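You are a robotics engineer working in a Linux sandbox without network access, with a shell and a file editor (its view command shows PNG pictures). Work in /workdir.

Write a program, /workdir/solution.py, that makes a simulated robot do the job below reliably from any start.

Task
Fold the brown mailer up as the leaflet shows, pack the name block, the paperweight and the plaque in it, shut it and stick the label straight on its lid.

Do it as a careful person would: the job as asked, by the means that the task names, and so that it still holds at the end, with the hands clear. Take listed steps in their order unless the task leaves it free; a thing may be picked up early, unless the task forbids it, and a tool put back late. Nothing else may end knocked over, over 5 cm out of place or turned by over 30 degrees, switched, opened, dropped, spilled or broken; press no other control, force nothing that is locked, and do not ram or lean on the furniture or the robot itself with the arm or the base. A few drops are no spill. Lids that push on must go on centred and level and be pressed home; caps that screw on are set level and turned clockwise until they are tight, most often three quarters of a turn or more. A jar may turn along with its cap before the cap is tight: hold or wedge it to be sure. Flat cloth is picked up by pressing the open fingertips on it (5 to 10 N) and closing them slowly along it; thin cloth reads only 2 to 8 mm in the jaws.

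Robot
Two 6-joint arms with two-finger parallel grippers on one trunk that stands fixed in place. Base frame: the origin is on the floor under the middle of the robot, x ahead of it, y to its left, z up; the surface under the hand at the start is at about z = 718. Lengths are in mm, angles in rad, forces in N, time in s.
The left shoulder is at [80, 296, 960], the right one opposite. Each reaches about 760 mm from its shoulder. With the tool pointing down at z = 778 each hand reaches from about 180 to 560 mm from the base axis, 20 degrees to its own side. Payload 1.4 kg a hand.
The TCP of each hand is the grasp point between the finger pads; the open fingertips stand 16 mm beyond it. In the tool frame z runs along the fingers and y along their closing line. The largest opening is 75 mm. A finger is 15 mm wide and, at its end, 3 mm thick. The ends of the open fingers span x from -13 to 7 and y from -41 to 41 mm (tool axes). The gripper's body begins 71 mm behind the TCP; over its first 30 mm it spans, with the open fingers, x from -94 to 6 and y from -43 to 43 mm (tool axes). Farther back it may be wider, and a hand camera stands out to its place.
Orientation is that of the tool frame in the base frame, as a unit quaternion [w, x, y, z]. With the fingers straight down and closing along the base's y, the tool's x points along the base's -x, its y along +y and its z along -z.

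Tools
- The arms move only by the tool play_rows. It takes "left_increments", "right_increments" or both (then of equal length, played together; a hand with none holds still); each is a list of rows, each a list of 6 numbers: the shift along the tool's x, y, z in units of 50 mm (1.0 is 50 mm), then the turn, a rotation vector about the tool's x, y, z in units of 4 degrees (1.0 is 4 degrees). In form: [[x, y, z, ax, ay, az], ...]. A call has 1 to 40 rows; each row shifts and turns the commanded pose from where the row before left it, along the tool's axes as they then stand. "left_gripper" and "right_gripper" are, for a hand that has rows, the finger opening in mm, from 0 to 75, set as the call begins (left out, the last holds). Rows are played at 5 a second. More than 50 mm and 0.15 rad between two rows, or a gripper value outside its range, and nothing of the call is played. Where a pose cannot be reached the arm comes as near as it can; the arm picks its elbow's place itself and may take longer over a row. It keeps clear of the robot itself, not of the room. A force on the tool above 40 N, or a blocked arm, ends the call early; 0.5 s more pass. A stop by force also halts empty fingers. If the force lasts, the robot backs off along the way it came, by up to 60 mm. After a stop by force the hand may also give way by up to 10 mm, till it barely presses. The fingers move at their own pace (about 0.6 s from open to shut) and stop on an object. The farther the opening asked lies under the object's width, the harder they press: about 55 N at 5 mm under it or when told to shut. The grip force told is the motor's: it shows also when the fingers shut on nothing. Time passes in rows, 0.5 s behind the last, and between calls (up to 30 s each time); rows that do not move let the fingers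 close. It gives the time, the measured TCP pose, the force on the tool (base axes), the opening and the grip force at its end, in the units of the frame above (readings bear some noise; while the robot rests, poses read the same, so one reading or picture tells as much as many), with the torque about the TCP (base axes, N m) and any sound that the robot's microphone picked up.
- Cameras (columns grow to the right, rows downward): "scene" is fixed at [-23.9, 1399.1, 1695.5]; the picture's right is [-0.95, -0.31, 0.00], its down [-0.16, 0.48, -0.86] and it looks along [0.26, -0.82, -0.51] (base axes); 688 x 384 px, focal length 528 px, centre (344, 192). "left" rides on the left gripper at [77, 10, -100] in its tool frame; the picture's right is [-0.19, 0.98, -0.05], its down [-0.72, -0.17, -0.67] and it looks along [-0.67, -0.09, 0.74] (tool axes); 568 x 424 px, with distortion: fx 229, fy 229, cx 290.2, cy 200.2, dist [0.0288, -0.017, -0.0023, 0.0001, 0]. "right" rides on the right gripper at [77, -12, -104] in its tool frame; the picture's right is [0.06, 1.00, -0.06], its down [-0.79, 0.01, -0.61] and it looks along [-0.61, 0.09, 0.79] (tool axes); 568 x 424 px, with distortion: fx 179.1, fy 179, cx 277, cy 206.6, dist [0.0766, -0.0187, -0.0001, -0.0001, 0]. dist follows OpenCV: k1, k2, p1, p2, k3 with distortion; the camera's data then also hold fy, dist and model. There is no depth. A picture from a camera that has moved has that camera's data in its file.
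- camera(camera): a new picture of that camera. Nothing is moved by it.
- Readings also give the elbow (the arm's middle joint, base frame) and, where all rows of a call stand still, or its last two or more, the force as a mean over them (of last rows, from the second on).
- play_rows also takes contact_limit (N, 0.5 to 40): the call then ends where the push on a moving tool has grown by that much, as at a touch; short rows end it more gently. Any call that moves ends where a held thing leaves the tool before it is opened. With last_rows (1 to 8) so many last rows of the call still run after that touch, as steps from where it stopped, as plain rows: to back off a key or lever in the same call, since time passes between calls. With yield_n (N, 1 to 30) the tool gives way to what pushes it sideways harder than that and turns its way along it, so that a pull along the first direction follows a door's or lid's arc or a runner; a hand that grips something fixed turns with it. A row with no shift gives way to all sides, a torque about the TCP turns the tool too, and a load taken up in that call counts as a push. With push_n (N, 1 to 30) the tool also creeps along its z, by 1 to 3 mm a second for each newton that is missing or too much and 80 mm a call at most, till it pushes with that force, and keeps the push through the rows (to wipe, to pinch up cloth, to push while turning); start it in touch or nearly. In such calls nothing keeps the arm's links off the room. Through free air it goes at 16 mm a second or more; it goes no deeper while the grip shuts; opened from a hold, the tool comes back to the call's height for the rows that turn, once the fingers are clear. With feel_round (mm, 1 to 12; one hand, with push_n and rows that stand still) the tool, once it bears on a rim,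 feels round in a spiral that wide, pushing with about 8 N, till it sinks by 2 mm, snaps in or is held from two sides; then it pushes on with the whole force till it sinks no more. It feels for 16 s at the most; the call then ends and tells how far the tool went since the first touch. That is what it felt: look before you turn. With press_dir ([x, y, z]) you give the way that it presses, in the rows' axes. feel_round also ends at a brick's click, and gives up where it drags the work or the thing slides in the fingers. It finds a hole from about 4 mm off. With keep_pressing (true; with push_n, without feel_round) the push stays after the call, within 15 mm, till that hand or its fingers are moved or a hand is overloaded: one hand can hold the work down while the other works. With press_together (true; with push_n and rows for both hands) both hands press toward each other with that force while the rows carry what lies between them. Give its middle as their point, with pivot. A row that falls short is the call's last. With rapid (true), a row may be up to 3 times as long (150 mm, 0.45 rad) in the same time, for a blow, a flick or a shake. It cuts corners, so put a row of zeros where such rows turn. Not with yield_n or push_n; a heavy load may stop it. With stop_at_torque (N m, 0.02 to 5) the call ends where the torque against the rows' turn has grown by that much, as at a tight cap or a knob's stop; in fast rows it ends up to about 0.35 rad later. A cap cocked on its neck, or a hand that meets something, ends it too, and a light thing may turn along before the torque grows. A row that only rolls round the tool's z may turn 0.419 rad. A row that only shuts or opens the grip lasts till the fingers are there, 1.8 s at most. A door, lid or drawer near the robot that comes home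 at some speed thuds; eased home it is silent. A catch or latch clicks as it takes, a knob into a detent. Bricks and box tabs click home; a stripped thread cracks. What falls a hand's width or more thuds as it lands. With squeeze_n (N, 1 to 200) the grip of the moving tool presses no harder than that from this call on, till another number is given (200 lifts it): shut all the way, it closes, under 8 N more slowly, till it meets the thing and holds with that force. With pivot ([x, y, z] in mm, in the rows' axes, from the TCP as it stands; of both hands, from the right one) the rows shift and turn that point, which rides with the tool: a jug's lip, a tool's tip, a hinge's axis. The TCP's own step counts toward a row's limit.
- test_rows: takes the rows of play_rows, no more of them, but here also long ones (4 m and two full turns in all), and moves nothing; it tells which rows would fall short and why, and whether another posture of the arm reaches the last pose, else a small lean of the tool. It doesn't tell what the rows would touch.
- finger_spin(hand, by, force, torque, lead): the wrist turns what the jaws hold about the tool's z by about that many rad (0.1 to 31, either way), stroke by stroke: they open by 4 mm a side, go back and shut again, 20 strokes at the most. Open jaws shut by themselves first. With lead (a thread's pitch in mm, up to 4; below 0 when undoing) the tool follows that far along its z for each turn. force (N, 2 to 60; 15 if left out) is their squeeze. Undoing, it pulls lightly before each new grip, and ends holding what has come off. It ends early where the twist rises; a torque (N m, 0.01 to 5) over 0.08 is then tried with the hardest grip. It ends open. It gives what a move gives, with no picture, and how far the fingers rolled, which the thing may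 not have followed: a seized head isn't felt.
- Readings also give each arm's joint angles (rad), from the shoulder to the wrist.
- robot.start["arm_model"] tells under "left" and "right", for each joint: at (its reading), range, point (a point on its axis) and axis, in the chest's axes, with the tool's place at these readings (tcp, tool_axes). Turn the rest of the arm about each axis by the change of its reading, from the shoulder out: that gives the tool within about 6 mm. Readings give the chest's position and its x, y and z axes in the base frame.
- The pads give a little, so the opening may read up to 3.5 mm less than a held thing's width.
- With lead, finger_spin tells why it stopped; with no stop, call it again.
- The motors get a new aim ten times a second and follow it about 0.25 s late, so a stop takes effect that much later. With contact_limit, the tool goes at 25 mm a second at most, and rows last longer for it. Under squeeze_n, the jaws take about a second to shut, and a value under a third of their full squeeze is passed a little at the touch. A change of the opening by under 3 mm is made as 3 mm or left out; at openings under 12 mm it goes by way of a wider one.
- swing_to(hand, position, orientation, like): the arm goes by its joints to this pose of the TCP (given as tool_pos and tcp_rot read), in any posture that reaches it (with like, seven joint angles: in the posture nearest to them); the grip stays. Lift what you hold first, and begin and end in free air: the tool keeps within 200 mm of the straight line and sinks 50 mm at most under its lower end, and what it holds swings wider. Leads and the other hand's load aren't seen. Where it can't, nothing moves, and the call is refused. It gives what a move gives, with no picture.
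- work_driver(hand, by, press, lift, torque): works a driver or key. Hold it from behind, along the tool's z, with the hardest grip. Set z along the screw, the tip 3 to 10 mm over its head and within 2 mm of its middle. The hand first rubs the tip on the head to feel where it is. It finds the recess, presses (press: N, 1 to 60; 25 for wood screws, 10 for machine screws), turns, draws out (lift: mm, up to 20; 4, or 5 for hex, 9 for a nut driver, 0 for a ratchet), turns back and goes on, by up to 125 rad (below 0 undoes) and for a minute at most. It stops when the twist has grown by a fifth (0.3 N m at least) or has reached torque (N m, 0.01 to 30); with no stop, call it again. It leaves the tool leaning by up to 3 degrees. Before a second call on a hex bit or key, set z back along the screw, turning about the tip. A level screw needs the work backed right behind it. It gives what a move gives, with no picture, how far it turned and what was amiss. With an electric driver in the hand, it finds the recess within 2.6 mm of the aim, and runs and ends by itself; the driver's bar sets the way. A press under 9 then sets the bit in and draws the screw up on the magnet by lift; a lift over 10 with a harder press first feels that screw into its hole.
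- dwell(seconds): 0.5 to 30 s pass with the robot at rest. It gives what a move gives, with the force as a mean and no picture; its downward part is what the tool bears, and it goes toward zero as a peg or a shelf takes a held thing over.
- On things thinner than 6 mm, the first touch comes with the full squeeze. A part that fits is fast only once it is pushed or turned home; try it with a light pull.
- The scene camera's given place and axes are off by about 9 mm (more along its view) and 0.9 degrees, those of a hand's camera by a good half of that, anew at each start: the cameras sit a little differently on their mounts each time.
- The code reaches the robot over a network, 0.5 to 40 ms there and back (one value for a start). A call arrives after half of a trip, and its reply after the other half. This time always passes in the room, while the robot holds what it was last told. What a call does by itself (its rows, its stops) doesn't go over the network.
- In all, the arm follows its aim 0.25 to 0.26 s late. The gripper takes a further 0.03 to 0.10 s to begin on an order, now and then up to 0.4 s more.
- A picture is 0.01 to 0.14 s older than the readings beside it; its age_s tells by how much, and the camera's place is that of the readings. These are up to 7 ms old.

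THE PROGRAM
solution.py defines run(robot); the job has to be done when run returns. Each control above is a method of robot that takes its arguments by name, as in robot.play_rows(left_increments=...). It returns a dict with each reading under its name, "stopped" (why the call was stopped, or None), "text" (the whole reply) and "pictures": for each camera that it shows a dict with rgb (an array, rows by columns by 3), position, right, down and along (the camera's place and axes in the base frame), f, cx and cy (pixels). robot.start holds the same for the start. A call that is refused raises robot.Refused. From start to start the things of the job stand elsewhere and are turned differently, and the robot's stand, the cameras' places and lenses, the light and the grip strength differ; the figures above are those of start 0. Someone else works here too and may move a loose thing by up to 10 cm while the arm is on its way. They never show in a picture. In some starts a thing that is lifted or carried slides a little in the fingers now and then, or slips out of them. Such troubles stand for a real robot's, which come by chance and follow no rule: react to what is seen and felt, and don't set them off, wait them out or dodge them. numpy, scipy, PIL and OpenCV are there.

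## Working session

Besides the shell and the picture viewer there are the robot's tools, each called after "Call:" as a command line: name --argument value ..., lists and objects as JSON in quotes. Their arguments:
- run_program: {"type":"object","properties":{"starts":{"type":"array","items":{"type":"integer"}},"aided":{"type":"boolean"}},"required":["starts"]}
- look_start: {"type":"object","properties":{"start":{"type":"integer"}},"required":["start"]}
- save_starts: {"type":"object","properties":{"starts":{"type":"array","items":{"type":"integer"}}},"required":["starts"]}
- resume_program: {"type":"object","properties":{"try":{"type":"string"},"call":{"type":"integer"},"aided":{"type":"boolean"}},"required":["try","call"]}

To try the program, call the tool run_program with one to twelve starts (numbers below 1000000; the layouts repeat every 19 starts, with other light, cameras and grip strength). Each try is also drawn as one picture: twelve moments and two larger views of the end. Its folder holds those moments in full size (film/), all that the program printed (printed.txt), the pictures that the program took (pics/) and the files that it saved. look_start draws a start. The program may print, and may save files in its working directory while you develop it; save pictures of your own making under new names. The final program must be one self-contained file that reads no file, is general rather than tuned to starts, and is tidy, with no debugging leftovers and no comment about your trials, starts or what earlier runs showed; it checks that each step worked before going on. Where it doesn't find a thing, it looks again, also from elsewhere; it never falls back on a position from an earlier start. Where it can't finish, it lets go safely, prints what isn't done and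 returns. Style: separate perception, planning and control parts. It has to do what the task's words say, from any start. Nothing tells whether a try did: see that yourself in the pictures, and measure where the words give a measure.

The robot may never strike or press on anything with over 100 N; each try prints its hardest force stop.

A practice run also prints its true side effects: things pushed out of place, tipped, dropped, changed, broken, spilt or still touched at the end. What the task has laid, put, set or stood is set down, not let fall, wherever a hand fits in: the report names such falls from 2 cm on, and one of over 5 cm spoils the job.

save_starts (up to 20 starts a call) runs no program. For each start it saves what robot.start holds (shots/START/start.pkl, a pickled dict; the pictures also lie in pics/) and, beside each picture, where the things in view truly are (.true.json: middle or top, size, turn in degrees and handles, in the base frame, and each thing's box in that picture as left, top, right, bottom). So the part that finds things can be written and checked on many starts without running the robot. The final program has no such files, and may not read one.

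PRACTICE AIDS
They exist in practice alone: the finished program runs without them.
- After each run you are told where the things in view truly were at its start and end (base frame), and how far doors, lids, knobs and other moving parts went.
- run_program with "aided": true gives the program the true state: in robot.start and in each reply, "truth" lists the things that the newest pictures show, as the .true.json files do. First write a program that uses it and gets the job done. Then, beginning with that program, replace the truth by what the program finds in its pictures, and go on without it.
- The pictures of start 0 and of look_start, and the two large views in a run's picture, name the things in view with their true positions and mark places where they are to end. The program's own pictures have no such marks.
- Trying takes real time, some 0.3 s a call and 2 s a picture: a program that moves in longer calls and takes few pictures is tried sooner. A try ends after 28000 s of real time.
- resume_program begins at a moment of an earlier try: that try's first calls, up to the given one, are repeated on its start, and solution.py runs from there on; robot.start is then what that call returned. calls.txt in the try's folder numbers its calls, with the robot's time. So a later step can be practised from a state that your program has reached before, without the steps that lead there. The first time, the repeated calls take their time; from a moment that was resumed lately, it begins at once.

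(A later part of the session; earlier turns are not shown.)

```bash
cd /workdir && wc -l src/*.py && cat src/things.py && cat tools/devjob.py tools/full.py
```

```text
    96 src/arm.py
   206 src/belief.py
   340 src/folds.py
   132 src/geometry.py
   281 src/hands.py
   189 src/job.py
    91 src/loads.py
   130 src/mailer.py
   143 src/motion.py
   258 src/planner.py
    56 src/route.py
   141 src/shape.py
   121 src/sight.py
   143 src/steps.py
   245 src/things.py
  2572 total
from belief import *

# ======================================================================================================
# Perception: the table, the leaflet, the label feeder and the things to be packed
# ======================================================================================================


def is_plain(tone):
    return (abs(warmth(tone)) < .25) & (tone[..., 1] > -.8)


def is_bright(tone):
    return (warmth(tone) < .35) & (tone[..., 1] > -.45)


def shade(tone):
    """How much darker each pixel is than its brightest surroundings."""
    return ndimage.black_tophat(tone[..., 2], 45)


def is_paper(tone):
    return (shade(tone) < .25) & (tone[..., 1] > -.7)


def is_drawing(tone):
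    return (shade(tone) > .45) & (warmth(tone) > .2) & (tone[..., 2] + shade(tone) > -.7) & (tone[..., 0] > -2)


def is_slate(tone):
    return (abs(warmth(tone) + .25) < .3) & (abs(tone[..., 1] + 1.6) < 1)


def is_blue(tone):
    return warmth(tone) < -.6


def is_gold(tone):
    return (tone[..., 1] - tone[..., 2] > .62) & (tone[..., 0] > tone[..., 1]) | (tone[..., 0] > .3)


def is_brown(tone):
    red, green, blue = np.moveaxis(tone, -1, 0)
    return (red - blue > .2) & (red - green > .7 * (green - blue)) & (green < -.7) & (red > -3.1)


def corners(size, count=4):
    """The outline of a rectangle, or of a circle."""
    if count == 4:
        return np.array([(1, 1, 0), (-1, 1, 0), (-1, -1, 0), (1, -1, 0)]) * size / 2
    return np.array([heading(azimuth) for azimuth in np.arange(count) * 360 / count]) * size / 2


def rim(outline, step):
    """Points along an outline, and their outward normals."""
    samples = [(a + share * (b - a), np.cross(unit(b - a), Z)) for a, b in zip(outline, np.roll(outline, -1, 0))
               for share in np.linspace(0, 1, int(norm(b - a) / step) + 3)[1:-1]]
    return map(np.array, zip(*samples))


Item = namedtuple('Item', 'size corner_count colour')
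ITEMS = {'name block': Item(np.array([86, 34, 18.]), 4, is_brown),
         'plaque': Item(np.array([50, 34, 16.]), 4, is_blue),
         'paperweight': Item(np.array([42, 42, 16.]), 20, is_gold)}
LABEL_SIZE, FEEDER_HEIGHT = np.array([60, 80, 0.]), 75
FEEDER_PATTERN = [(is_bright, grid([-20, 20], [-2, 14, 30], [FEEDER_HEIGHT])),
                  (is_slate, grid([-46, 46], [0, 25, 50], [FEEDER_HEIGHT])),
                  (is_slate, grid([-46, 0, 46], [58, 88], [FEEDER_HEIGHT])),
                  (is_plain, grid([-40, 0, 40], [120], [FEEDER_HEIGHT]))]
LEAFLET_FACE = frame(turn(0, 55 * DEG), (0, 0, 132))
LEAFLET_PATTERN = [(colour, apply(LEAFLET_FACE, grid(np.arange(-2, 3) * 81, [height], [2])))
                   for colour, height in ((is_paper, -142), (is_drawing, -93), (is_paper, -14), (is_drawing, 40))]


def item_pattern(item):
    def is_ground(tone):
        return (is_plain(tone + 1.3) | is_card(tone)) & ~item.colour(tone)

    inner, _ = rim(corners(item.size - 14, item.corner_count), 20)
    outer, _ = rim(corners(item.size + 24, item.corner_count), 30)
    return [(item.colour, inner + item.size[2] * np.array([[Z], [Z / 3]])), (is_ground, outer + item.size[2] * Z / 2)]


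def seek(belief, views, pattern, spots, yaws, step):
    """The place on the table where a pattern of coloured points shows best, and how well."""
    sights, panels = [], panel_frames(belief.box, belief.angles)
    for view in views:
        free = 1 - silhouette(view, belief.camera(view), panels, np.flatnonzero(panels[:, 2, 2] < .9))
        sights.append((view, belief.camera(view), [
            cv2.GaussianBlur((colour(view.tone) * free).astype(np.float32), (0, 0), 1.2) for colour, _ in pattern]))

    def score(places):
        total, frames = np.zeros(len(places)), level(places, belief.table)
        for view, camera, maps in sights:
            shares = np.ones(len(places))
            for shown, (_, points) in zip(maps, pattern):
                live = shares > 0
                if live.any():
                    pixels = view.project(camera, apply(frames[live], points.reshape(-1, 3)))
                    shares[live] *= sample(shown, pixels).mean(1)
                    shares[shares < .1] = 0
            total += shares
        return total

    places = (np.c_[spots.reshape(-1, 2), np.zeros(spots.size // 2)][:, None] + np.outer(yaws, Z)).reshape(-1, 3)
    scores = np.concatenate([score(some) for some in np.array_split(places, len(places) // 20000 + 1)])
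    steps = np.linspace(-1, 1, 7)
    places = (places[scores.argsort()[-12:], None] + grid(step * steps, step * steps, 9 * steps).reshape(-1, 3))
    scores = score(places.reshape(-1, 3))
    return places.reshape(-1, 3)[scores.argmax()], scores.max()


def find_table(belief, views):
    """The corners of the part of the table top that has been seen."""
    cells = grid(np.arange(-100, 900, 8), np.arange(-800, 800, 8), [belief.table])[:, :, 0]
    seen = np.zeros(cells.shape[:2], bool)
    for view in views:
        tone = cv2.medianBlur(view.tone.astype(np.float32), 5)
        ground = (is_plain(tone - .1) | is_card(tone) & (tone[..., 1] > -.8)).astype(np.float32)
        seen |= ndimage.binary_opening(sample(ground, view.project(belief.camera(view), cells)) > .9, iterations=3)
    parts = ndimage.label(seen)[0]
    under_mailer = parts[seen & (norm(cells - belief.box[:3, 3]) < 100)]
    return cv2.convexHull(cells[parts == np.bincount(under_mailer).argmax(), :2].astype(np.float32))[:, 0]


def fit_rim(view, camera, T, points, normals, suits, spread, reaches=(10, 5, 3)):
    """Moves a frame till a rim in it lies on edges whose two tones suit. Gives it and the share that does."""
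    twist, spread = np.zeros(6), spread * TWIST_UNITS
    for reach in reaches:
        pixels, ahead, beyond = (view.project(camera, apply(nudged(T, twist * spread), points + offset))
                                 for offset in (0, np.cross(Z, normals), normals))
        across = square_to(ahead - pixels, beyond - pixels)
        offsets, misfit, near, far = find_edges(view, pixels, across, np.zeros(len(points)), reach, 3)
        offset, found = best_edges(offsets, misfit, suits(near, far) & view.contains(pixels)[:, None])

        def errors(trial):
            moved = view.project(camera, apply(nudged(T, trial * spread), points))
            return (dot(moved - pixels, across) - offset)[found]

        twist = optimize.least_squares(lambda trial: np.r_[np.tanh(errors(trial) * 2 / reach) * reach, trial],
                                       twist).x
    return nudged(T, twist * spread), (abs(errors(twist)) < 1.3).sum() / len(points)


def measure_item(belief, view, item, places):
    """An item's frame from its silhouette in a near picture, and the share of that which was found."""
    def suits(near, far):
        coloured = item.colour(near) & ~item.colour(far) & (far[..., 1] > -2.3)
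        return (coloured | (near[..., 1] < far[..., 1] - .3)) & (norm(near - far) > .45)

    camera, (points, normals) = belief.camera(view), rim(corners(item.size, item.corner_count), 5)
    fits = []
    for T, height in product(level(places, belief.table), (0, -6, 6)):
        ray = T[:3, 3] - camera[:3, 3]
        T = shift(*ray * height / ray[2]) @ T
        silhouette = points + np.outer(dot(apply(inv(T), camera[:3, 3]) - points, normals) < 0, item.size * Z)
        T, share = fit_rim(view, camera, T, silhouette, normals, suits, (10, 10, 4, .5, .5, 20))
        probes = view.project(camera, apply(T, [points + item.size * Z - 3 * normals, silhouette + 4 * normals]))
        colour = item.colour(sample(view.tone, probes)).mean(1) @ [1, -1]
        fits.append((level(place_of(T), T[2, 3]), (share + colour) / 2 - ((T[2, 3] - belief.table) / 40) ** 2))
    return max(fits, key=lambda fit: fit[1])


def measure_label(belief, view, T):
    """The label's frame from its edges, and the share of them that was found."""
    def suits(near, far):
        return (abs(warmth(near)) < .3) & (near[..., 2] > far[..., 2] + .3)

    camera, edges = belief.camera(view), rim(corners(LABEL_SIZE), 4)
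    return max((fit_rim(view, camera, T @ shift(x, y, 0), *edges, suits, (10, 10, 4, 1, 1, 10))
                for x, y in product((0, -8, 8), (0, -8, 8, -16, 16))), key=lambda fit: fit[1])


class Scene:
    """What is known of the things round the mailer."""

    def __init__(self, belief):
        self.belief = belief
        self.table = self.leaflet = self.feeder = None
        self.items, self.held, self.intent = {}, None, {}

    @property
    def label_frame(self):
        return level(self.feeder, self.belief.table + FEEDER_HEIGHT)

    def over_table(self, points):
        """How far points lie inside the table's edge."""
        sides = unit(np.roll(self.table, -1, 0) - self.table)
        inward = sides[:, ::-1] * [-1, 1]
        return (points[..., :2] @ inward.T - dot(self.table, inward)).min(-1)

    def fixtures(self, with_feeder=True):
        solids = list(TRUNK)
        if self.leaflet is not None:
            face = level(self.leaflet, self.belief.table) @ LEAFLET_FACE
            solids.append(solid(face, (-225, -170, -150), (225, 170, 10)))
        if self.feeder is not None and with_feeder:
            foot = level(self.feeder, self.belief.table)
            solids += [solid(foot, (-64, -20, -50), (64, 106, FEEDER_HEIGHT)),
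                       solid(foot, (-34, -44, FEEDER_HEIGHT - 10), (34, 0, FEEDER_HEIGHT))]
        return solids

    def item_solids(self, but=None):
        return [solid(level(place, self.belief.table), ITEMS[name].size * [-.5, -.5, -2], ITEMS[name].size * [.5, .5, 1])
                for name, place in self.items.items() if name != but]

    def in_mailer(self, name):
        return panel_at(*place_of(inv(self.belief.box) @ level(self.items[name], 0))[:2]) == 0

    def meant_shape(self):
        """The mailer's shape if the last action, whose outcome is not yet seen, did as it was meant to."""
        return np.r_[self.intent.get('place', self.belief.shape[:3]),
                     [self.intent.get(name, angle) for name, angle in self.belief.angles.items()]]

    def obstacles(self):
        if self.table is None:
            return TRUNK + [solid(np.eye(4), (-900, -900, 0), (900, 900, self.belief.table + 90))]
        solids = [solid(np.eye(4), (-900, -900, 0), (900, 900, self.belief.table))]
        for shape in np.linspace(self.belief.shape, self.meant_shape(), 3 if self.intent else 1):
            solids += panel_solids(level(shape[:3], self.belief.box[2, 3]), folds_of(shape))
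        return solids + self.fixtures() + self.item_solids(but=self.held)

    def spots(self, step):
        spots = grid(np.arange(0, 900, step), np.arange(-750, 750, step)).reshape(-1, 2)
        return spots[self.over_table(spots) > -60]

    def find_fixtures(self, views, enough):
        self.table = find_table(self.belief, views)
        leaflet, shown = seek(self.belief, views, LEAFLET_PATTERN, self.spots(20), np.arange(-160, -19, 10), 20)
        self.leaflet = leaflet if shown > enough else None
        feeder, shown = seek(self.belief, views, FEEDER_PATTERN, self.spots(12), np.arange(-180, 180, 15), 12)
        self.feeder = feeder if shown > 1.5 * enough else None
        return self.leaflet is not None and self.feeder is not None

    def find_item(self, name, views, spots=None):
        item, spots = ITEMS[name], self.spots(8) if spots is None else spots.reshape(-1, 2)
        if self.leaflet is not None:
            x, y = ((spots - self.leaflet[:2]) @ turn(2, self.leaflet[2] * DEG)[:2, :2]).T
            spots = spots[(y < -100) | (abs(x) > 300 + .7 * y)]
        if not len(spots):
            return False
        place, shown = seek(self.belief, views, item_pattern(item), spots,
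                            np.arange(0, 720 / item.corner_count, 15), 8)
        if shown > .3:
            self.items[name] = place
        return shown > .3
"""development only: runs the job with logging; AID replaces the inspection's result by the truth"""
import sys; sys.path.insert(0,'/workdir/tools')
from harness import *
from job import *
import traceback
I=lambda p:str(np.round(p).astype(int).tolist()).replace(' ','')
AB={n:''.join(w[0] for w in n.split()) for n in HINGES}
def true_frame(t): return level([*t['centre'][:2],t['yaw']],t['centre'][2])
def main(robot,AID=False,resume=None,until=None,patch=None,most=None,split=()):
    spy=Spy(robot); job=Job(spy); b=spy.belief=job.belief; eyes,arms,sc=job.eyes,job.arms,job.scene; D={'G':np.eye(4),'last':{}}; t0=time.time(); out=[]
    def tangles(): return {n:spy.truth[n]['now'] for n in HINGES if n in spy.truth}
    def tbox(): return D['G']@true_frame(spy.truth['brown mailer'])
    def err():
        if 'brown mailer' not in spy.truth: return ''
        e=place_of(inv(tbox())@b.box); a=tangles()
        return f"err{I(np.r_[e,b.box[2,3]-tbox()[2,3]])} "+' '.join(f'{AB[n]}{b.angles[n]-a[n]:+.0f}' for n in a if abs(b.angles[n]-a[n])>(9 if n[-3:] in('top','ner') else 5))
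    def state():
        a=tangles() or b.angles; m=spy.truth.get('brown mailer'); o=' '.join(f'{AB[n]}{v:.0f}' for n,v in a.items() if abs(v-D['last'].get(n,0))>1.5); D['last'].update({n:v for n,v in a.items() if abs(v-D['last'].get(n,0))>1.5})
        return (I([*m['centre'][:2],m['yaw']])+(f" tilt{m['tilt']}" if m['tilt'] else '') if m else I(b.state[PLACE]))+' '+o
    def wrapm(obj,name,pre=None,post=None):
        f=getattr(obj,name)
        def g(*a,**k):
            if pre: pre(*a,**k)
            try: r=f(*a,**k)
            except Setback as e:
                if not hasattr(e,'seen'): e.seen=1; spy.log('!!',spy.n,str(e)[:60],'@',' '.join(f'{x.name}:{x.lineno}' for x in traceback.extract_tb(e.__traceback__)[1:] if x.name not in('g','act','go','play'))); out.append(f'!{spy.n} {str(e)[:40]}')
                raise
            if post: post(r,*a,**k)
            return r
        setattr(obj,name,g)
    def tag(t): return lambda *a,**k: setattr(spy,'tag',t+' '+job.steps[0].name)
    def truth_in():
        T=tbox(); b.reset(PLACE,place_of(T),(1.5,1.5,.5))
        for n,v in tangles().items(): b.reset([FOLDS[HINGES.index(n)]],v,1 if abs(v)>1 else .1)
    def inspected(r,*a,**k):
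        e='' if AID else err()
        if AID: truth_in()
        spy.log('  =',spy.n,f"t{spy.r['clock']:.0f}",state(),e)
    def surveyed(r):
        if 'brown mailer' in spy.truth: D['G']=b.box@inv(true_frame(spy.truth['brown mailer']))
        spy.log('survey',spy.n,state(),I(b.state[PLACE]),'feeder',I(sc.feeder),*[n[:3]+I(p)+ierr(n) for n,p in sc.items.items()])
    def ierr(n):
        if n not in spy.truth: return ''
        e=sc.items[n]-place_of(D['G']@true_frame(spy.truth[n])); e[2]=wrap(e[2],180)*(n!='paperweight'); return 'e'+I(e)
    def inbox(n):
        if n not in spy.truth: return ''
        T=inv(true_frame(spy.truth['brown mailer']))@true_frame(spy.truth[n]); return f"{n[:3]}{I(np.r_[T[:3,3],place_of(T)[2],spy.truth[n]['tilt']])}"
    def save(step):
        pickle.dump((b.state,b.covariance,{k:v for k,v in vars(sc).items() if k!='belief'},{k:getattr(arms,k) for k in('command','goal','lag')},len(job.steps),D,spy.truth,spy.n),open(f'at{spy.n}.pkl','wb'))
        spy.log('STEP',23-len(job.steps),step.name,'@',spy.n); out.append(f'{23-len(job.steps)}')
        if until and until in step.name: raise KeyboardInterrupt
    def desc(way): return ' + '.join(f"{r.hand[0]}{r.mirror:+d} {r.action.__name__}{[a for a in r.arguments if np.isscalar(a)]} r{r.risk}" for r in way)
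    wrapm(eyes,'inspect',tag('inspect'),inspected); wrapm(eyes,'survey',tag('survey'),surveyed)
    wrapm(eyes,'glance',tag('glance'),lambda r,h:spy.log('   glance',spy.n,h[0],err()))
    os.makedirs('meant',exist_ok=True); wrapm(b,'track_mailer',lambda v,m,d:pickle.dump(m,open('meant/%04d.pkl'%spy.n,'wb')),lambda r,v,m,d:r or spy.log('!!',spy.n,'lost',d,len(v)))
    wrapm(eyes,'locate_item',tag('item')); wrapm(eyes,'locate_label',tag('label'))
    wrapm(eyes,'spot_item',None,lambda r,n,*a:spy.log('   spot',spy.n,n,r is not None,I(sc.items[n]),ierr(n)))
    wrapm(job,'complete',save); wrapm(job,'advance'); wrapm(job,'fold',lambda w:(spy.log('  fold',spy.n,desc(w)),out.append('.')))
    wrapm(eyes,'spot_label',None,lambda r,h,T,a:spy.log('   label',spy.n,r is not None and I(np.r_[place_of(inv(T)@r),r[2,3]-T[2,3]])))
    wrapm(job,'stick_label',lambda w:spy.log('  label',spy.n,desc(w)))
    wrapm(job,'carry',lambda n,p,pl,d:spy.log('  carry',spy.n,n,p.hand[0],I(pl),'>',I(place_of(d))),lambda r,n,*a:spy.log('   put',spy.n,inbox(n)))
    wrapm(job.planner,'best_handle',None,lambda r,p,t,b:(spy.log('  move',spy.n,desc([r[1]]),I(r[1].arguments[0]),I(r[2][-1]),f'{len(r[2])}/{len(p)}'),out.append('m')))
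    def after(name,kw):
        m=spy.truth.get('brown mailer'); M=inv(tbox()) if m else inv(b.box); a=tangles(); o=''
        for h in HANDS:
            if h+'_increments' in kw:
                r=Reading(spy.r,h); tip=apply(M@b.tool(r),fingertip()); o+=f" {h[0]}{I(tip)} d{I(tip-apply(M@arms.goal[h].pose,fingertip()))} F{I(M[:3,:3]@r.force)} g{r.gap:.0f}"+(f"/{spy.r[h+'_gripper_force']:.0f}" if abs(spy.r[h+'_gripper_force'])>1.5 and r.gap>.8 else '')
        cur={**a,**({'x':m['centre'][0],'y':m['centre'][1],'yaw':m['yaw'],'tilt':m['tilt']} if m else {})}; L=D.setdefault('fine',{})
        ch={n:v for n,v in cur.items() if abs(v-L.get(n,0))>1.5}; L.update(ch)
        print(spy.n,name[:2],o,*[f'{AB.get(n,n)}{v:.0f}' for n,v in ch.items()],file=fine,flush=True)
    fine=open('fine.txt','w'); spy.after=after
    if most:
        import job as J; J.MOST_TRIES=most
    play0=arms.play
    def play(stops,step=25,hold=0,**o):
        names=[f.name for f in traceback.extract_stack()]
        if not any(n in split for n in names[-3:]): return play0(stops,step,hold,**o)
        k=max(1,len(stops)//4)
        for i in range(0,len(stops),k): play0(stops[i:i+k],step,hold*(i+k>=len(stops)),**o)
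    arms.play=play
    if patch: patch(job,spy,locals())
    try:
        if resume:
            st,cov,scv,av,n,D0,tr,spy.n=pickle.load(open('/workdir/runs/'+resume+'.pkl','rb')); b.state,b.covariance=st,cov; vars(sc).update(scv); vars(arms).update(av); D.update(D0); spy.truth={**tr,**spy.truth}
            job.peelings=job.planner.peelings(); job.steps=job_steps(job.peelings)[-n-(int(resume[:3])<108):]
            while job.steps: job.complete(job.steps[0]); del job.steps[0]
        else: job.do()
        job.steps=[Step('end',*[0]*4)]; out.append('DONE')
    except Setback as e: out.append(f'STOP {e}')
    except KeyboardInterrupt: pass
    except Exception: spy.log(traceback.format_exc()); out.append('CRASH '+traceback.format_exc()[-300:])
    for h in HANDS:
        with suppress(Setback): arms.park(h)
    D['last']={}; end=' '.join([state(),*map(inbox,[*ITEMS,'label'])]); spy.log('END',' '.join(out),end,f"n{spy.n} sim{spy.r['clock']:.0f} real{time.time()-t0:.0f}")
import sys; sys.path.insert(0,'/workdir/tools')
from devjob import main
def run(robot): main(robot,most=3)
```

```bash
cd /workdir && cat src/folds.py
```

```text
from hands import *

# ======================================================================================================
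# Control: what a hand does to the mailer, in the mailer's frame and for its right side
# ======================================================================================================

PRY_GAP, CREASE_TIME, FLAP = 40, 8, 32


def at(point, R, force=(0, 0, 0), offset=0):
    return Key(tool_at(np.asarray(point, float), R, offset), np.asarray(force, float))


def raised(key, height):
    return Key(shift(0, 0, height) @ key.pose)


def backed(key, distance):
    return Key(key.pose @ shift(0, 0, -distance))


def bearing(key, newtons):
    return Key(key.pose, -newtons * Z)


def across(toward, lean, camera, tilt):
    """A tool that closes along an azimuth and leans that way, then tilts toward its camera (1: at the left)."""
    return leaning(toward, lean, toward + 90 * camera) @ turn(1, -tilt * DEG)


class Crease:
    """Puts a fingertip on the outer face of a panel that hinges on the floor."""

    def __init__(self, name, along, camera, tilt):
        self.outward, self.camera, self.tilt = PANELS[name].outward, camera, tilt
        self.origin = PANELS[name].hinge + along * abs(np.cross(Z, self.outward))

    def key(self, fold, radius, lean, gap=0, push=0, lift=0, down=0, above=0):
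        out, normal = (np.cos(a * DEG) * self.outward + np.sin(a * DEG) * Z for a in (fold, fold + 90))
        R = across(np.arctan2(self.outward[1], self.outward[0]) / DEG, lean, self.camera, self.tilt)
        return at(self.origin + radius * out - HALF_CARD * normal + (above + self.tilt / 15) * Z, R,
                  lift * normal - push * out - down * Z, self.camera * (gap / 2 if gap else -2.5))


def touch(hand, key, force):
    """Comes down on a key, ever more slowly, and presses there."""
    light = min(force, 7)
    hand.go(*(raised(key, height) for height in (12, 8, 6, 4, 2, 0)), bearing(key, light / 2), bearing(key, light),
            hold=1)
    hand.feel_height()
    hand.go(bearing(key, (light + force) / 2), bearing(key, force))


def pin(hand, point, R, force, gap=0):
    key = at((*point, HALF_CARD)[:3], R)
    hand.reach(raised(key, 30), gap)
    hand.look()
    touch(hand, key, force)


def grip_wall(hand, point, R, force):
    key = at(point, R)
    hand.reach(raised(key, 45), 32)
    hand.look()
    hand.go(key)
    hand.grip(40, 1, 14)
    hand.go(bearing(key, force))


def right_walls(hand, lean):
    """Pinches the ends of both ears and presses them down, which pulls the front and back wall upright."""
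    if hand.angles['back'] < 77:
        def on_ear(fold, force=0):
            T = about(PANELS['back'].hinge, X, fold - 90) @ at((85, 17, 12), leaning(-90, 40, -90)).pose
            return Key(T, -force * Z)

        hand.reach(backed(on_ear(hand.angles['back']), 60), 24)
        hand.look()
        hand.go(on_ear(hand.angles['back']))
        hand.grip(20, 1, 9)
        hand.go(on_ear(84, 4), on_ear(93, 4), on_ear(95, 8), hold=10)
        hand.go(on_ear(93))
        hand.go(gap=24, hold=2)
    else:
        hand.reach(at((85, 0, 68), leaning(-90, lean, -90)), 30)
        hand.look()
    key = at((85, 5, 8), leaning(-90, lean, -90))
    hand.go(raised(key, 9))
    hand.grip(22, 1, 9)
    hand.go(*(bearing(raised(key, height), force) for height, force in ((8, 5), (6, 9), (4, 13), (2, 13), (0, 13))))
    hand.wait(CREASE_TIME / 2)
    hand.go(key)
    hand.go(gap=24, hold=3)
    hand.go(raised(key, 62))


def pin_upright(hand, lean, *pinning):
    right_walls(hand, lean)
    pin(hand, *pinning)


def edge_height(hand, name):
    """How far the free edge of a panel stands off the table."""
    panel = PANELS[name]
    return apply(panel_frame(name, hand.angles), (panel.outline @ panel.outward[:2]).max() * panel.outward)[2]


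def pry(hand, crease, radius, angle, leans, pushes, lift):
    """Lifts a flat panel by the friction of one fingertip on its cut edge, till a crease yields."""
    def key(fold=0, out=0, **load):
        return crease.key(fold, radius + out, np.interp(fold, (0, angle), leans), PRY_GAP, **load)

    def rising(folds):
        return [key(fold, -2, push=np.interp(fold, (0, angle), pushes), lift=np.interp(fold, (0, 15), (0, lift)))
                for fold in folds]

    first = np.array([-1, 0, 1, 2, 4, 9]) / radius / DEG
    hand.reach(key(out=9, above=30), PRY_GAP)
    hand.look()
    for harder in (0, 2, 4):
        touch(hand, key(out=7), 7)
        hand.go(key(out=7, down=2), key(out=-1, push=4, down=3 + harder), key(out=-4, push=12, down=7 + harder),
                hold=1, braced=True)
        hand.go(key(out=-2, push=3, down=7), hold=1, braced=True)
        hand.go(key(out=-2, push=pushes[0], down=8 + harder), *rising(first), braced=True)
        if norm(hand.miss()) < 13:
            break
        hand.go(key(out=-2, above=10), braced=True)
    hand.go(*rising(np.linspace(first[-1], angle, 10)[1:]), braced=True)
    hand.go(key(angle), key(angle * .7), key(angle * .4), key(angle * .4, 14), braced=True)


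def pry_front(hand, tilt):
    crease = Crease('front', 40, 1, tilt)
    if hand.angles['front'] < 5:
        pry(hand, crease, 54, 30, (7, 7), (12, 14), 4)
    pry(hand, crease, 54, 64, (18, 33), (9, 4), 3.5)


def push_over(hand, crease, start):
    """Pushes a wall over, far enough to spring back to upright, and holds it there while its crease sets."""
    def key(fold, lift=0):
        return crease.key(fold, 45, np.interp(fold, (70, 140), (52, 40)), lift=lift)

    hand.go(*(key(fold, np.interp(fold, (40, 140), (3.5, 6.5)))
              for fold in (*np.linspace(start, 130, 11), 136, 141, 145, 148, 150, 152)))
    hand.wait(2 * CREASE_TIME)
    hand.go(*map(key, range(145, 59, -20)), crease.key(40, 70, 52))


def fold_front(hand, tilt):
    crease, rest = Crease('front', 40, 1, tilt), hand.angles['front']
    hand.reach(crease.key(max(rest - 25, 0), 85, 50, above=25), 0)
    hand.look()
    hand.go(crease.key(max(rest - 12, 8), 62, 50))
    push_over(hand, crease, rest)


def fold_back(hand, tilt):
    """Lifts the lid's far edge, slips in under it, and pushes it up, each time from nearer to the floor.

    In the end the lid rests on the other hand, which bends it straight again."""
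    def key(fold, radius, torque=0):
        return crease.key(fold, radius, 55, lift=torque / radius)

    crease, rest = Crease('back', 10, -1, tilt), hand.angles['back']
    if edge_height(hand, 'tuck') < 10:
        pry(hand, crease, 207, 34, (12, 14), (7.5, 10.5), 1.2)
        hand.go(crease.key(0, 224, 50, above=30), gap=0)
    else:
        hand.reach(crease.key(0, 224, 50, above=30), 0)
        hand.look()
    if rest < 20:
        hand.go(crease.key(0, 218, 50, above=12), crease.key(0, 213, 50, above=4),
                crease.key(0, 203, 50, push=1, above=4), crease.key(2, 195, 50, push=3, above=4),
                crease.key(8, 182, 55, push=2))
        hand.go(*(key(fold, 178, 240) for fold in range(15, 86, 10)), step=20, hold=15)
        hand.go(key(60, 180), key(35, 180), key(12, 180))
    if rest < 45:
        hand.go(key(10, 125), *(key(fold, 118, 240) for fold in range(25, 106, 10)), step=20, hold=15)
        hand.go(key(75, 120), key(45, 120), key(20, 110))
    hand.go(key(30, 45), step=20)
    push_over(hand, crease, 45)
    hand.go(key(20, 130), key(15, 180))


def fold_ear(hand, end, R):
    name = f'right {end} ear'
    rest = min(hand.angles[name], 0)

    def key(fold, radius=36, off=5, load=0):
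        T = panel_frame(name, {**hand.angles, name: fold})
        y = PANELS[end].outward[1] * np.interp(fold, (45, 90, 140), (80, 69, 62))
        return at(apply(T, (85 + radius, y, -off)), R, load * T[:3, 2])

    hand.reach(key(rest, 40, 18 - .8 * rest), 0)
    hand.look()
    hand.go(*(key(fold, load=min(2.5, (fold - rest) / 15)) for fold in (*np.arange(rest, 138, 15), 143)))
    hand.wait(CREASE_TIME)
    hand.go(*map(key, range(130, 39, -15)))


def raise_side(hand, tilt, lean):
    crease = Crease('right outer', -27, -1, tilt)
    if edge_height(hand, 'right inner') < 12:
        pry(hand, crease, 116.5, 36, (12, 14), (8, 9), 1.5)
        hand.go(crease.key(0, 134, 38, above=40), gap=0)
    else:
        hand.reach(crease.key(0, 134, 38, above=40), 0)
        hand.look()
    hand.go(crease.key(0, 132, lean, above=15), crease.key(0, 127, lean, above=6),
            crease.key(0, 110, lean, push=1, above=6), crease.key(10, 100, lean, push=1),
            *(crease.key(fold, 100, lean, lift=1.5) for fold in (20, 35, 50, 65, 80)), hold=10)
    hand.go(*(crease.key(fold, 102, lean) for fold in (60, 40, 22)), crease.key(20, 135, 30))


def on_side(x, z, gap, lean, inward=0, down=0, toward=-90):
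    """A key for the inner fingertip of a hand that straddles the side."""
    return at((x, -3, z), leaning(toward, lean, -90), (-inward, 0, -down), gap / 2 + 1.5)


def fold_side(hand, tilt, lean):
    """Stands the side up and rolls it over the ears with one finger, which keeps close to the creases."""
    def key(x, z, gap, *load, **more):
        return on_side(x, z, gap, lean, *load, **more)

    crease, rest = Crease('right outer', -27, -1, tilt), hand.angles['right outer']
    if hand.angles['right top'] + hand.angles['right inner'] < 62:
        hand.reach(crease.key(15, 135, 30), 0)
        hand.look()
        hand.go(crease.key(12, 104, 40), *(crease.key(fold, radius, 38, lift=1.5)
                                           for fold, radius in ((24, 86), (40, 76), (55, 70), (68, 70))),
                key(95, 72, 0, 2, toward=-55), step=15)
        hand.go(key(80, 76, 44, 4, 1), key(68, 72, 44, 4, 3), key(60, 61, 44, 3, 4), key(56, 51, 44, 2, 5),
                gap=44, step=8, squeeze_n=200)
    else:
        hand.reach(backed(crease.key(max(rest - 20, 10), 50, 42, 72), 55), 72)
        hand.look()
        hand.go(*(crease.key(fold, 48, 42, 72, lift=np.interp(fold, (rest, 90), (0, 6)))
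                  for fold in np.linspace(max(rest - 20, 10), 90, 6)), step=15)
        hand.go(crease.key(90, 48, 38, 44, lift=6), gap=44, hold=2, squeeze_n=200)
        hand.go(key(44, 46, 44, 4, 4), step=8)
    hand.go(key(53, 38, 38, 0, 3), gap=38, step=5)
    hand.expect(hand.miss()[2] < 7 and norm(hand.miss()) < 15, 'the side is caught on the ears')
    hand.go(key(58, 23, 33, 0, 3), gap=33, step=5, hold=1)
    set_tabs(hand, lean)


def set_tabs(hand, lean):
    """A rising pinch takes the tabs across the floor, and a falling one strokes them into their slots."""
    def key(x, z, gap, down=0):
        return on_side(x, z, gap, lean, 0, down)

    hand.go(key(70, 22, 20), key(78.5, 26, 10), gap=0, step=3, hold=4, squeeze_n=20)
    hand.settle(X)
    for squeeze in (20, 26, 16):
        hand.go(key(78.5, 26, 10), gap=0, hold=4, squeeze_n=squeeze)
        hand.go(key(78.5, 22, 10, 1.3 * squeeze), step=2, hold=1)
        hand.go(key(76, 19, 15), gap=15, hold=3, squeeze_n=200)
        if hand.heard_click():
            break
        hand.go(key(76, 26, 15))
    hand.go(key(69, 20, 30), gap=30, hold=2)
    hand.go(key(69, 70, 30))
    hand.go(key(81.5, 68, 0), gap=0, hold=2)
    touch(hand, key(81.5, 56, 0), 25)
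    hand.expect(hand.heard_click(), 'the tabs do not click home')


def bend_by_grip(hand, keys, back, time):
    """Takes a flap by its faces at the first key, bends it through the others, and eases it back."""
    hand.reach(backed(keys[0], 50), 30)
    hand.look()
    hand.go(keys[0])
    hand.grip(35, 1, 9)
    hand.go(*keys, hold=1)
    hand.wait(time)
    hand.go(*back)
    hand.go(gap=30, hold=2)
    hand.go(backed(back[-1], 50))


def bend_wing(hand, slant):
    def key(fold):
        T = panel_frame('right wing', {**hand.angles, 'right wing': fold})
        return Key(T @ tool_at(np.array([101, 160.5, 0]), axes(-heading(90 - slant), X)))

    bend_by_grip(hand, [key(fold) for fold in np.linspace(hand.angles['right wing'], 100, 11)],
                 [key(fold) for fold in range(90, 54, -7)], 5)


def crimp_wing(hand, lean):
    """Straddles the lid from the side, which sweeps the wing in, and squeezes the two together."""
    def key(gap, inward=34, off=2, push=0):
        point = apply(panel_frame('lid', hand.angles), (77 - inward, 153.5, -off))
        return at(point, leaning(0, lean, 0), -push * X, -gap / 2)

    hand.reach(key(38, -48, 8), 38)
    hand.look()
    hand.go(*(key(38, inward, 7, 4) for inward in (-10, 10, 34)), step=12, hold=1)
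    for gap in (24, 11 if hand.angles['right wing'] < 70 else 8):
        hand.go(key(gap), gap=gap, hold=3, squeeze_n=30)
    hand.wait(CREASE_TIME)
    hand.go(key(66, 34, 7), gap=66, hold=2)
    hand.go(key(66, -25, 7), step=15)


def bend_tuck(hand, slant):
    def key(lid, tuck, down=0):
        T = panel_frame('tuck', {**hand.angles, 'lid': lid, 'tuck': tuck})
        return Key(T @ tool_at(np.array([45, 242, 0]), axes(-heading(90 - slant), X)), -down * Z)

    bend_by_grip(hand, [key(hand.angles['lid'], hand.angles['tuck']), key(-8, 45), key(-15, 85, 2), key(-28, 104, 3)],
                 [key(-22, 80), key(-16, 62)], CREASE_TIME)


def shut_lid(hand, tilt):
    """Presses the tuck flap down, pinches it against the lid, and so leads it in behind the front wall."""
    def on_flap(lid, tuck, gap, along=0, down=0):
        point = apply(panel_frame('tuck', {'back': 90, 'lid': lid, 'tuck': tuck}), (5, 212 + FLAP, -HALF_CARD))
        return at(point, across(-90, max(0, lid - 30), 1, tilt), -along * turn(0, lid * DEG) @ Z - down * Z,
                  gap / 2)

    def on_lid(lid, down):
        point = apply(panel_frame('lid', {'back': 90, 'lid': lid}), (5, 184, -HALF_CARD))
        return at(point, across(-90, 0, 1, tilt), -down * Z, -22)

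    lid, tuck = hand.angles['back'] + hand.angles['lid'] - 90, hand.angles['tuck']
    hand.reach(raised(on_flap(lid, tuck, 52), 30), 52)
    hand.look()
    lid, tuck = hand.angles['back'] + hand.angles['lid'] - 90, hand.angles['tuck']
    pinched = max(lid + 6, 30)
    hand.go(raised(on_flap(lid, tuck, 52), 20), on_flap(lid, tuck, 52), on_flap(lid + 4, 90, 52, 6),
            on_flap(max(lid + 4, 15), 108, 52, 7), on_flap(pinched - 2, 117, 52, 7), step=6)
    hand.go(on_flap(pinched, 118, 35, 4), gap=35, hold=3, squeeze_n=200)
    hand.go(*(on_flap(fold, 118, 35, 0, 2.5) for fold in np.linspace(pinched + 5, 71, 9)), step=8)
    hand.go(on_lid(75, 3), gap=44, hold=1)
    hand.go(on_lid(82, 3), on_lid(90, 3), on_lid(90, 8), step=6, hold=1)
    hand.expect(hand.miss()[2] < 8, 'the lid does not go down')
    hand.wait(CREASE_TIME)
```

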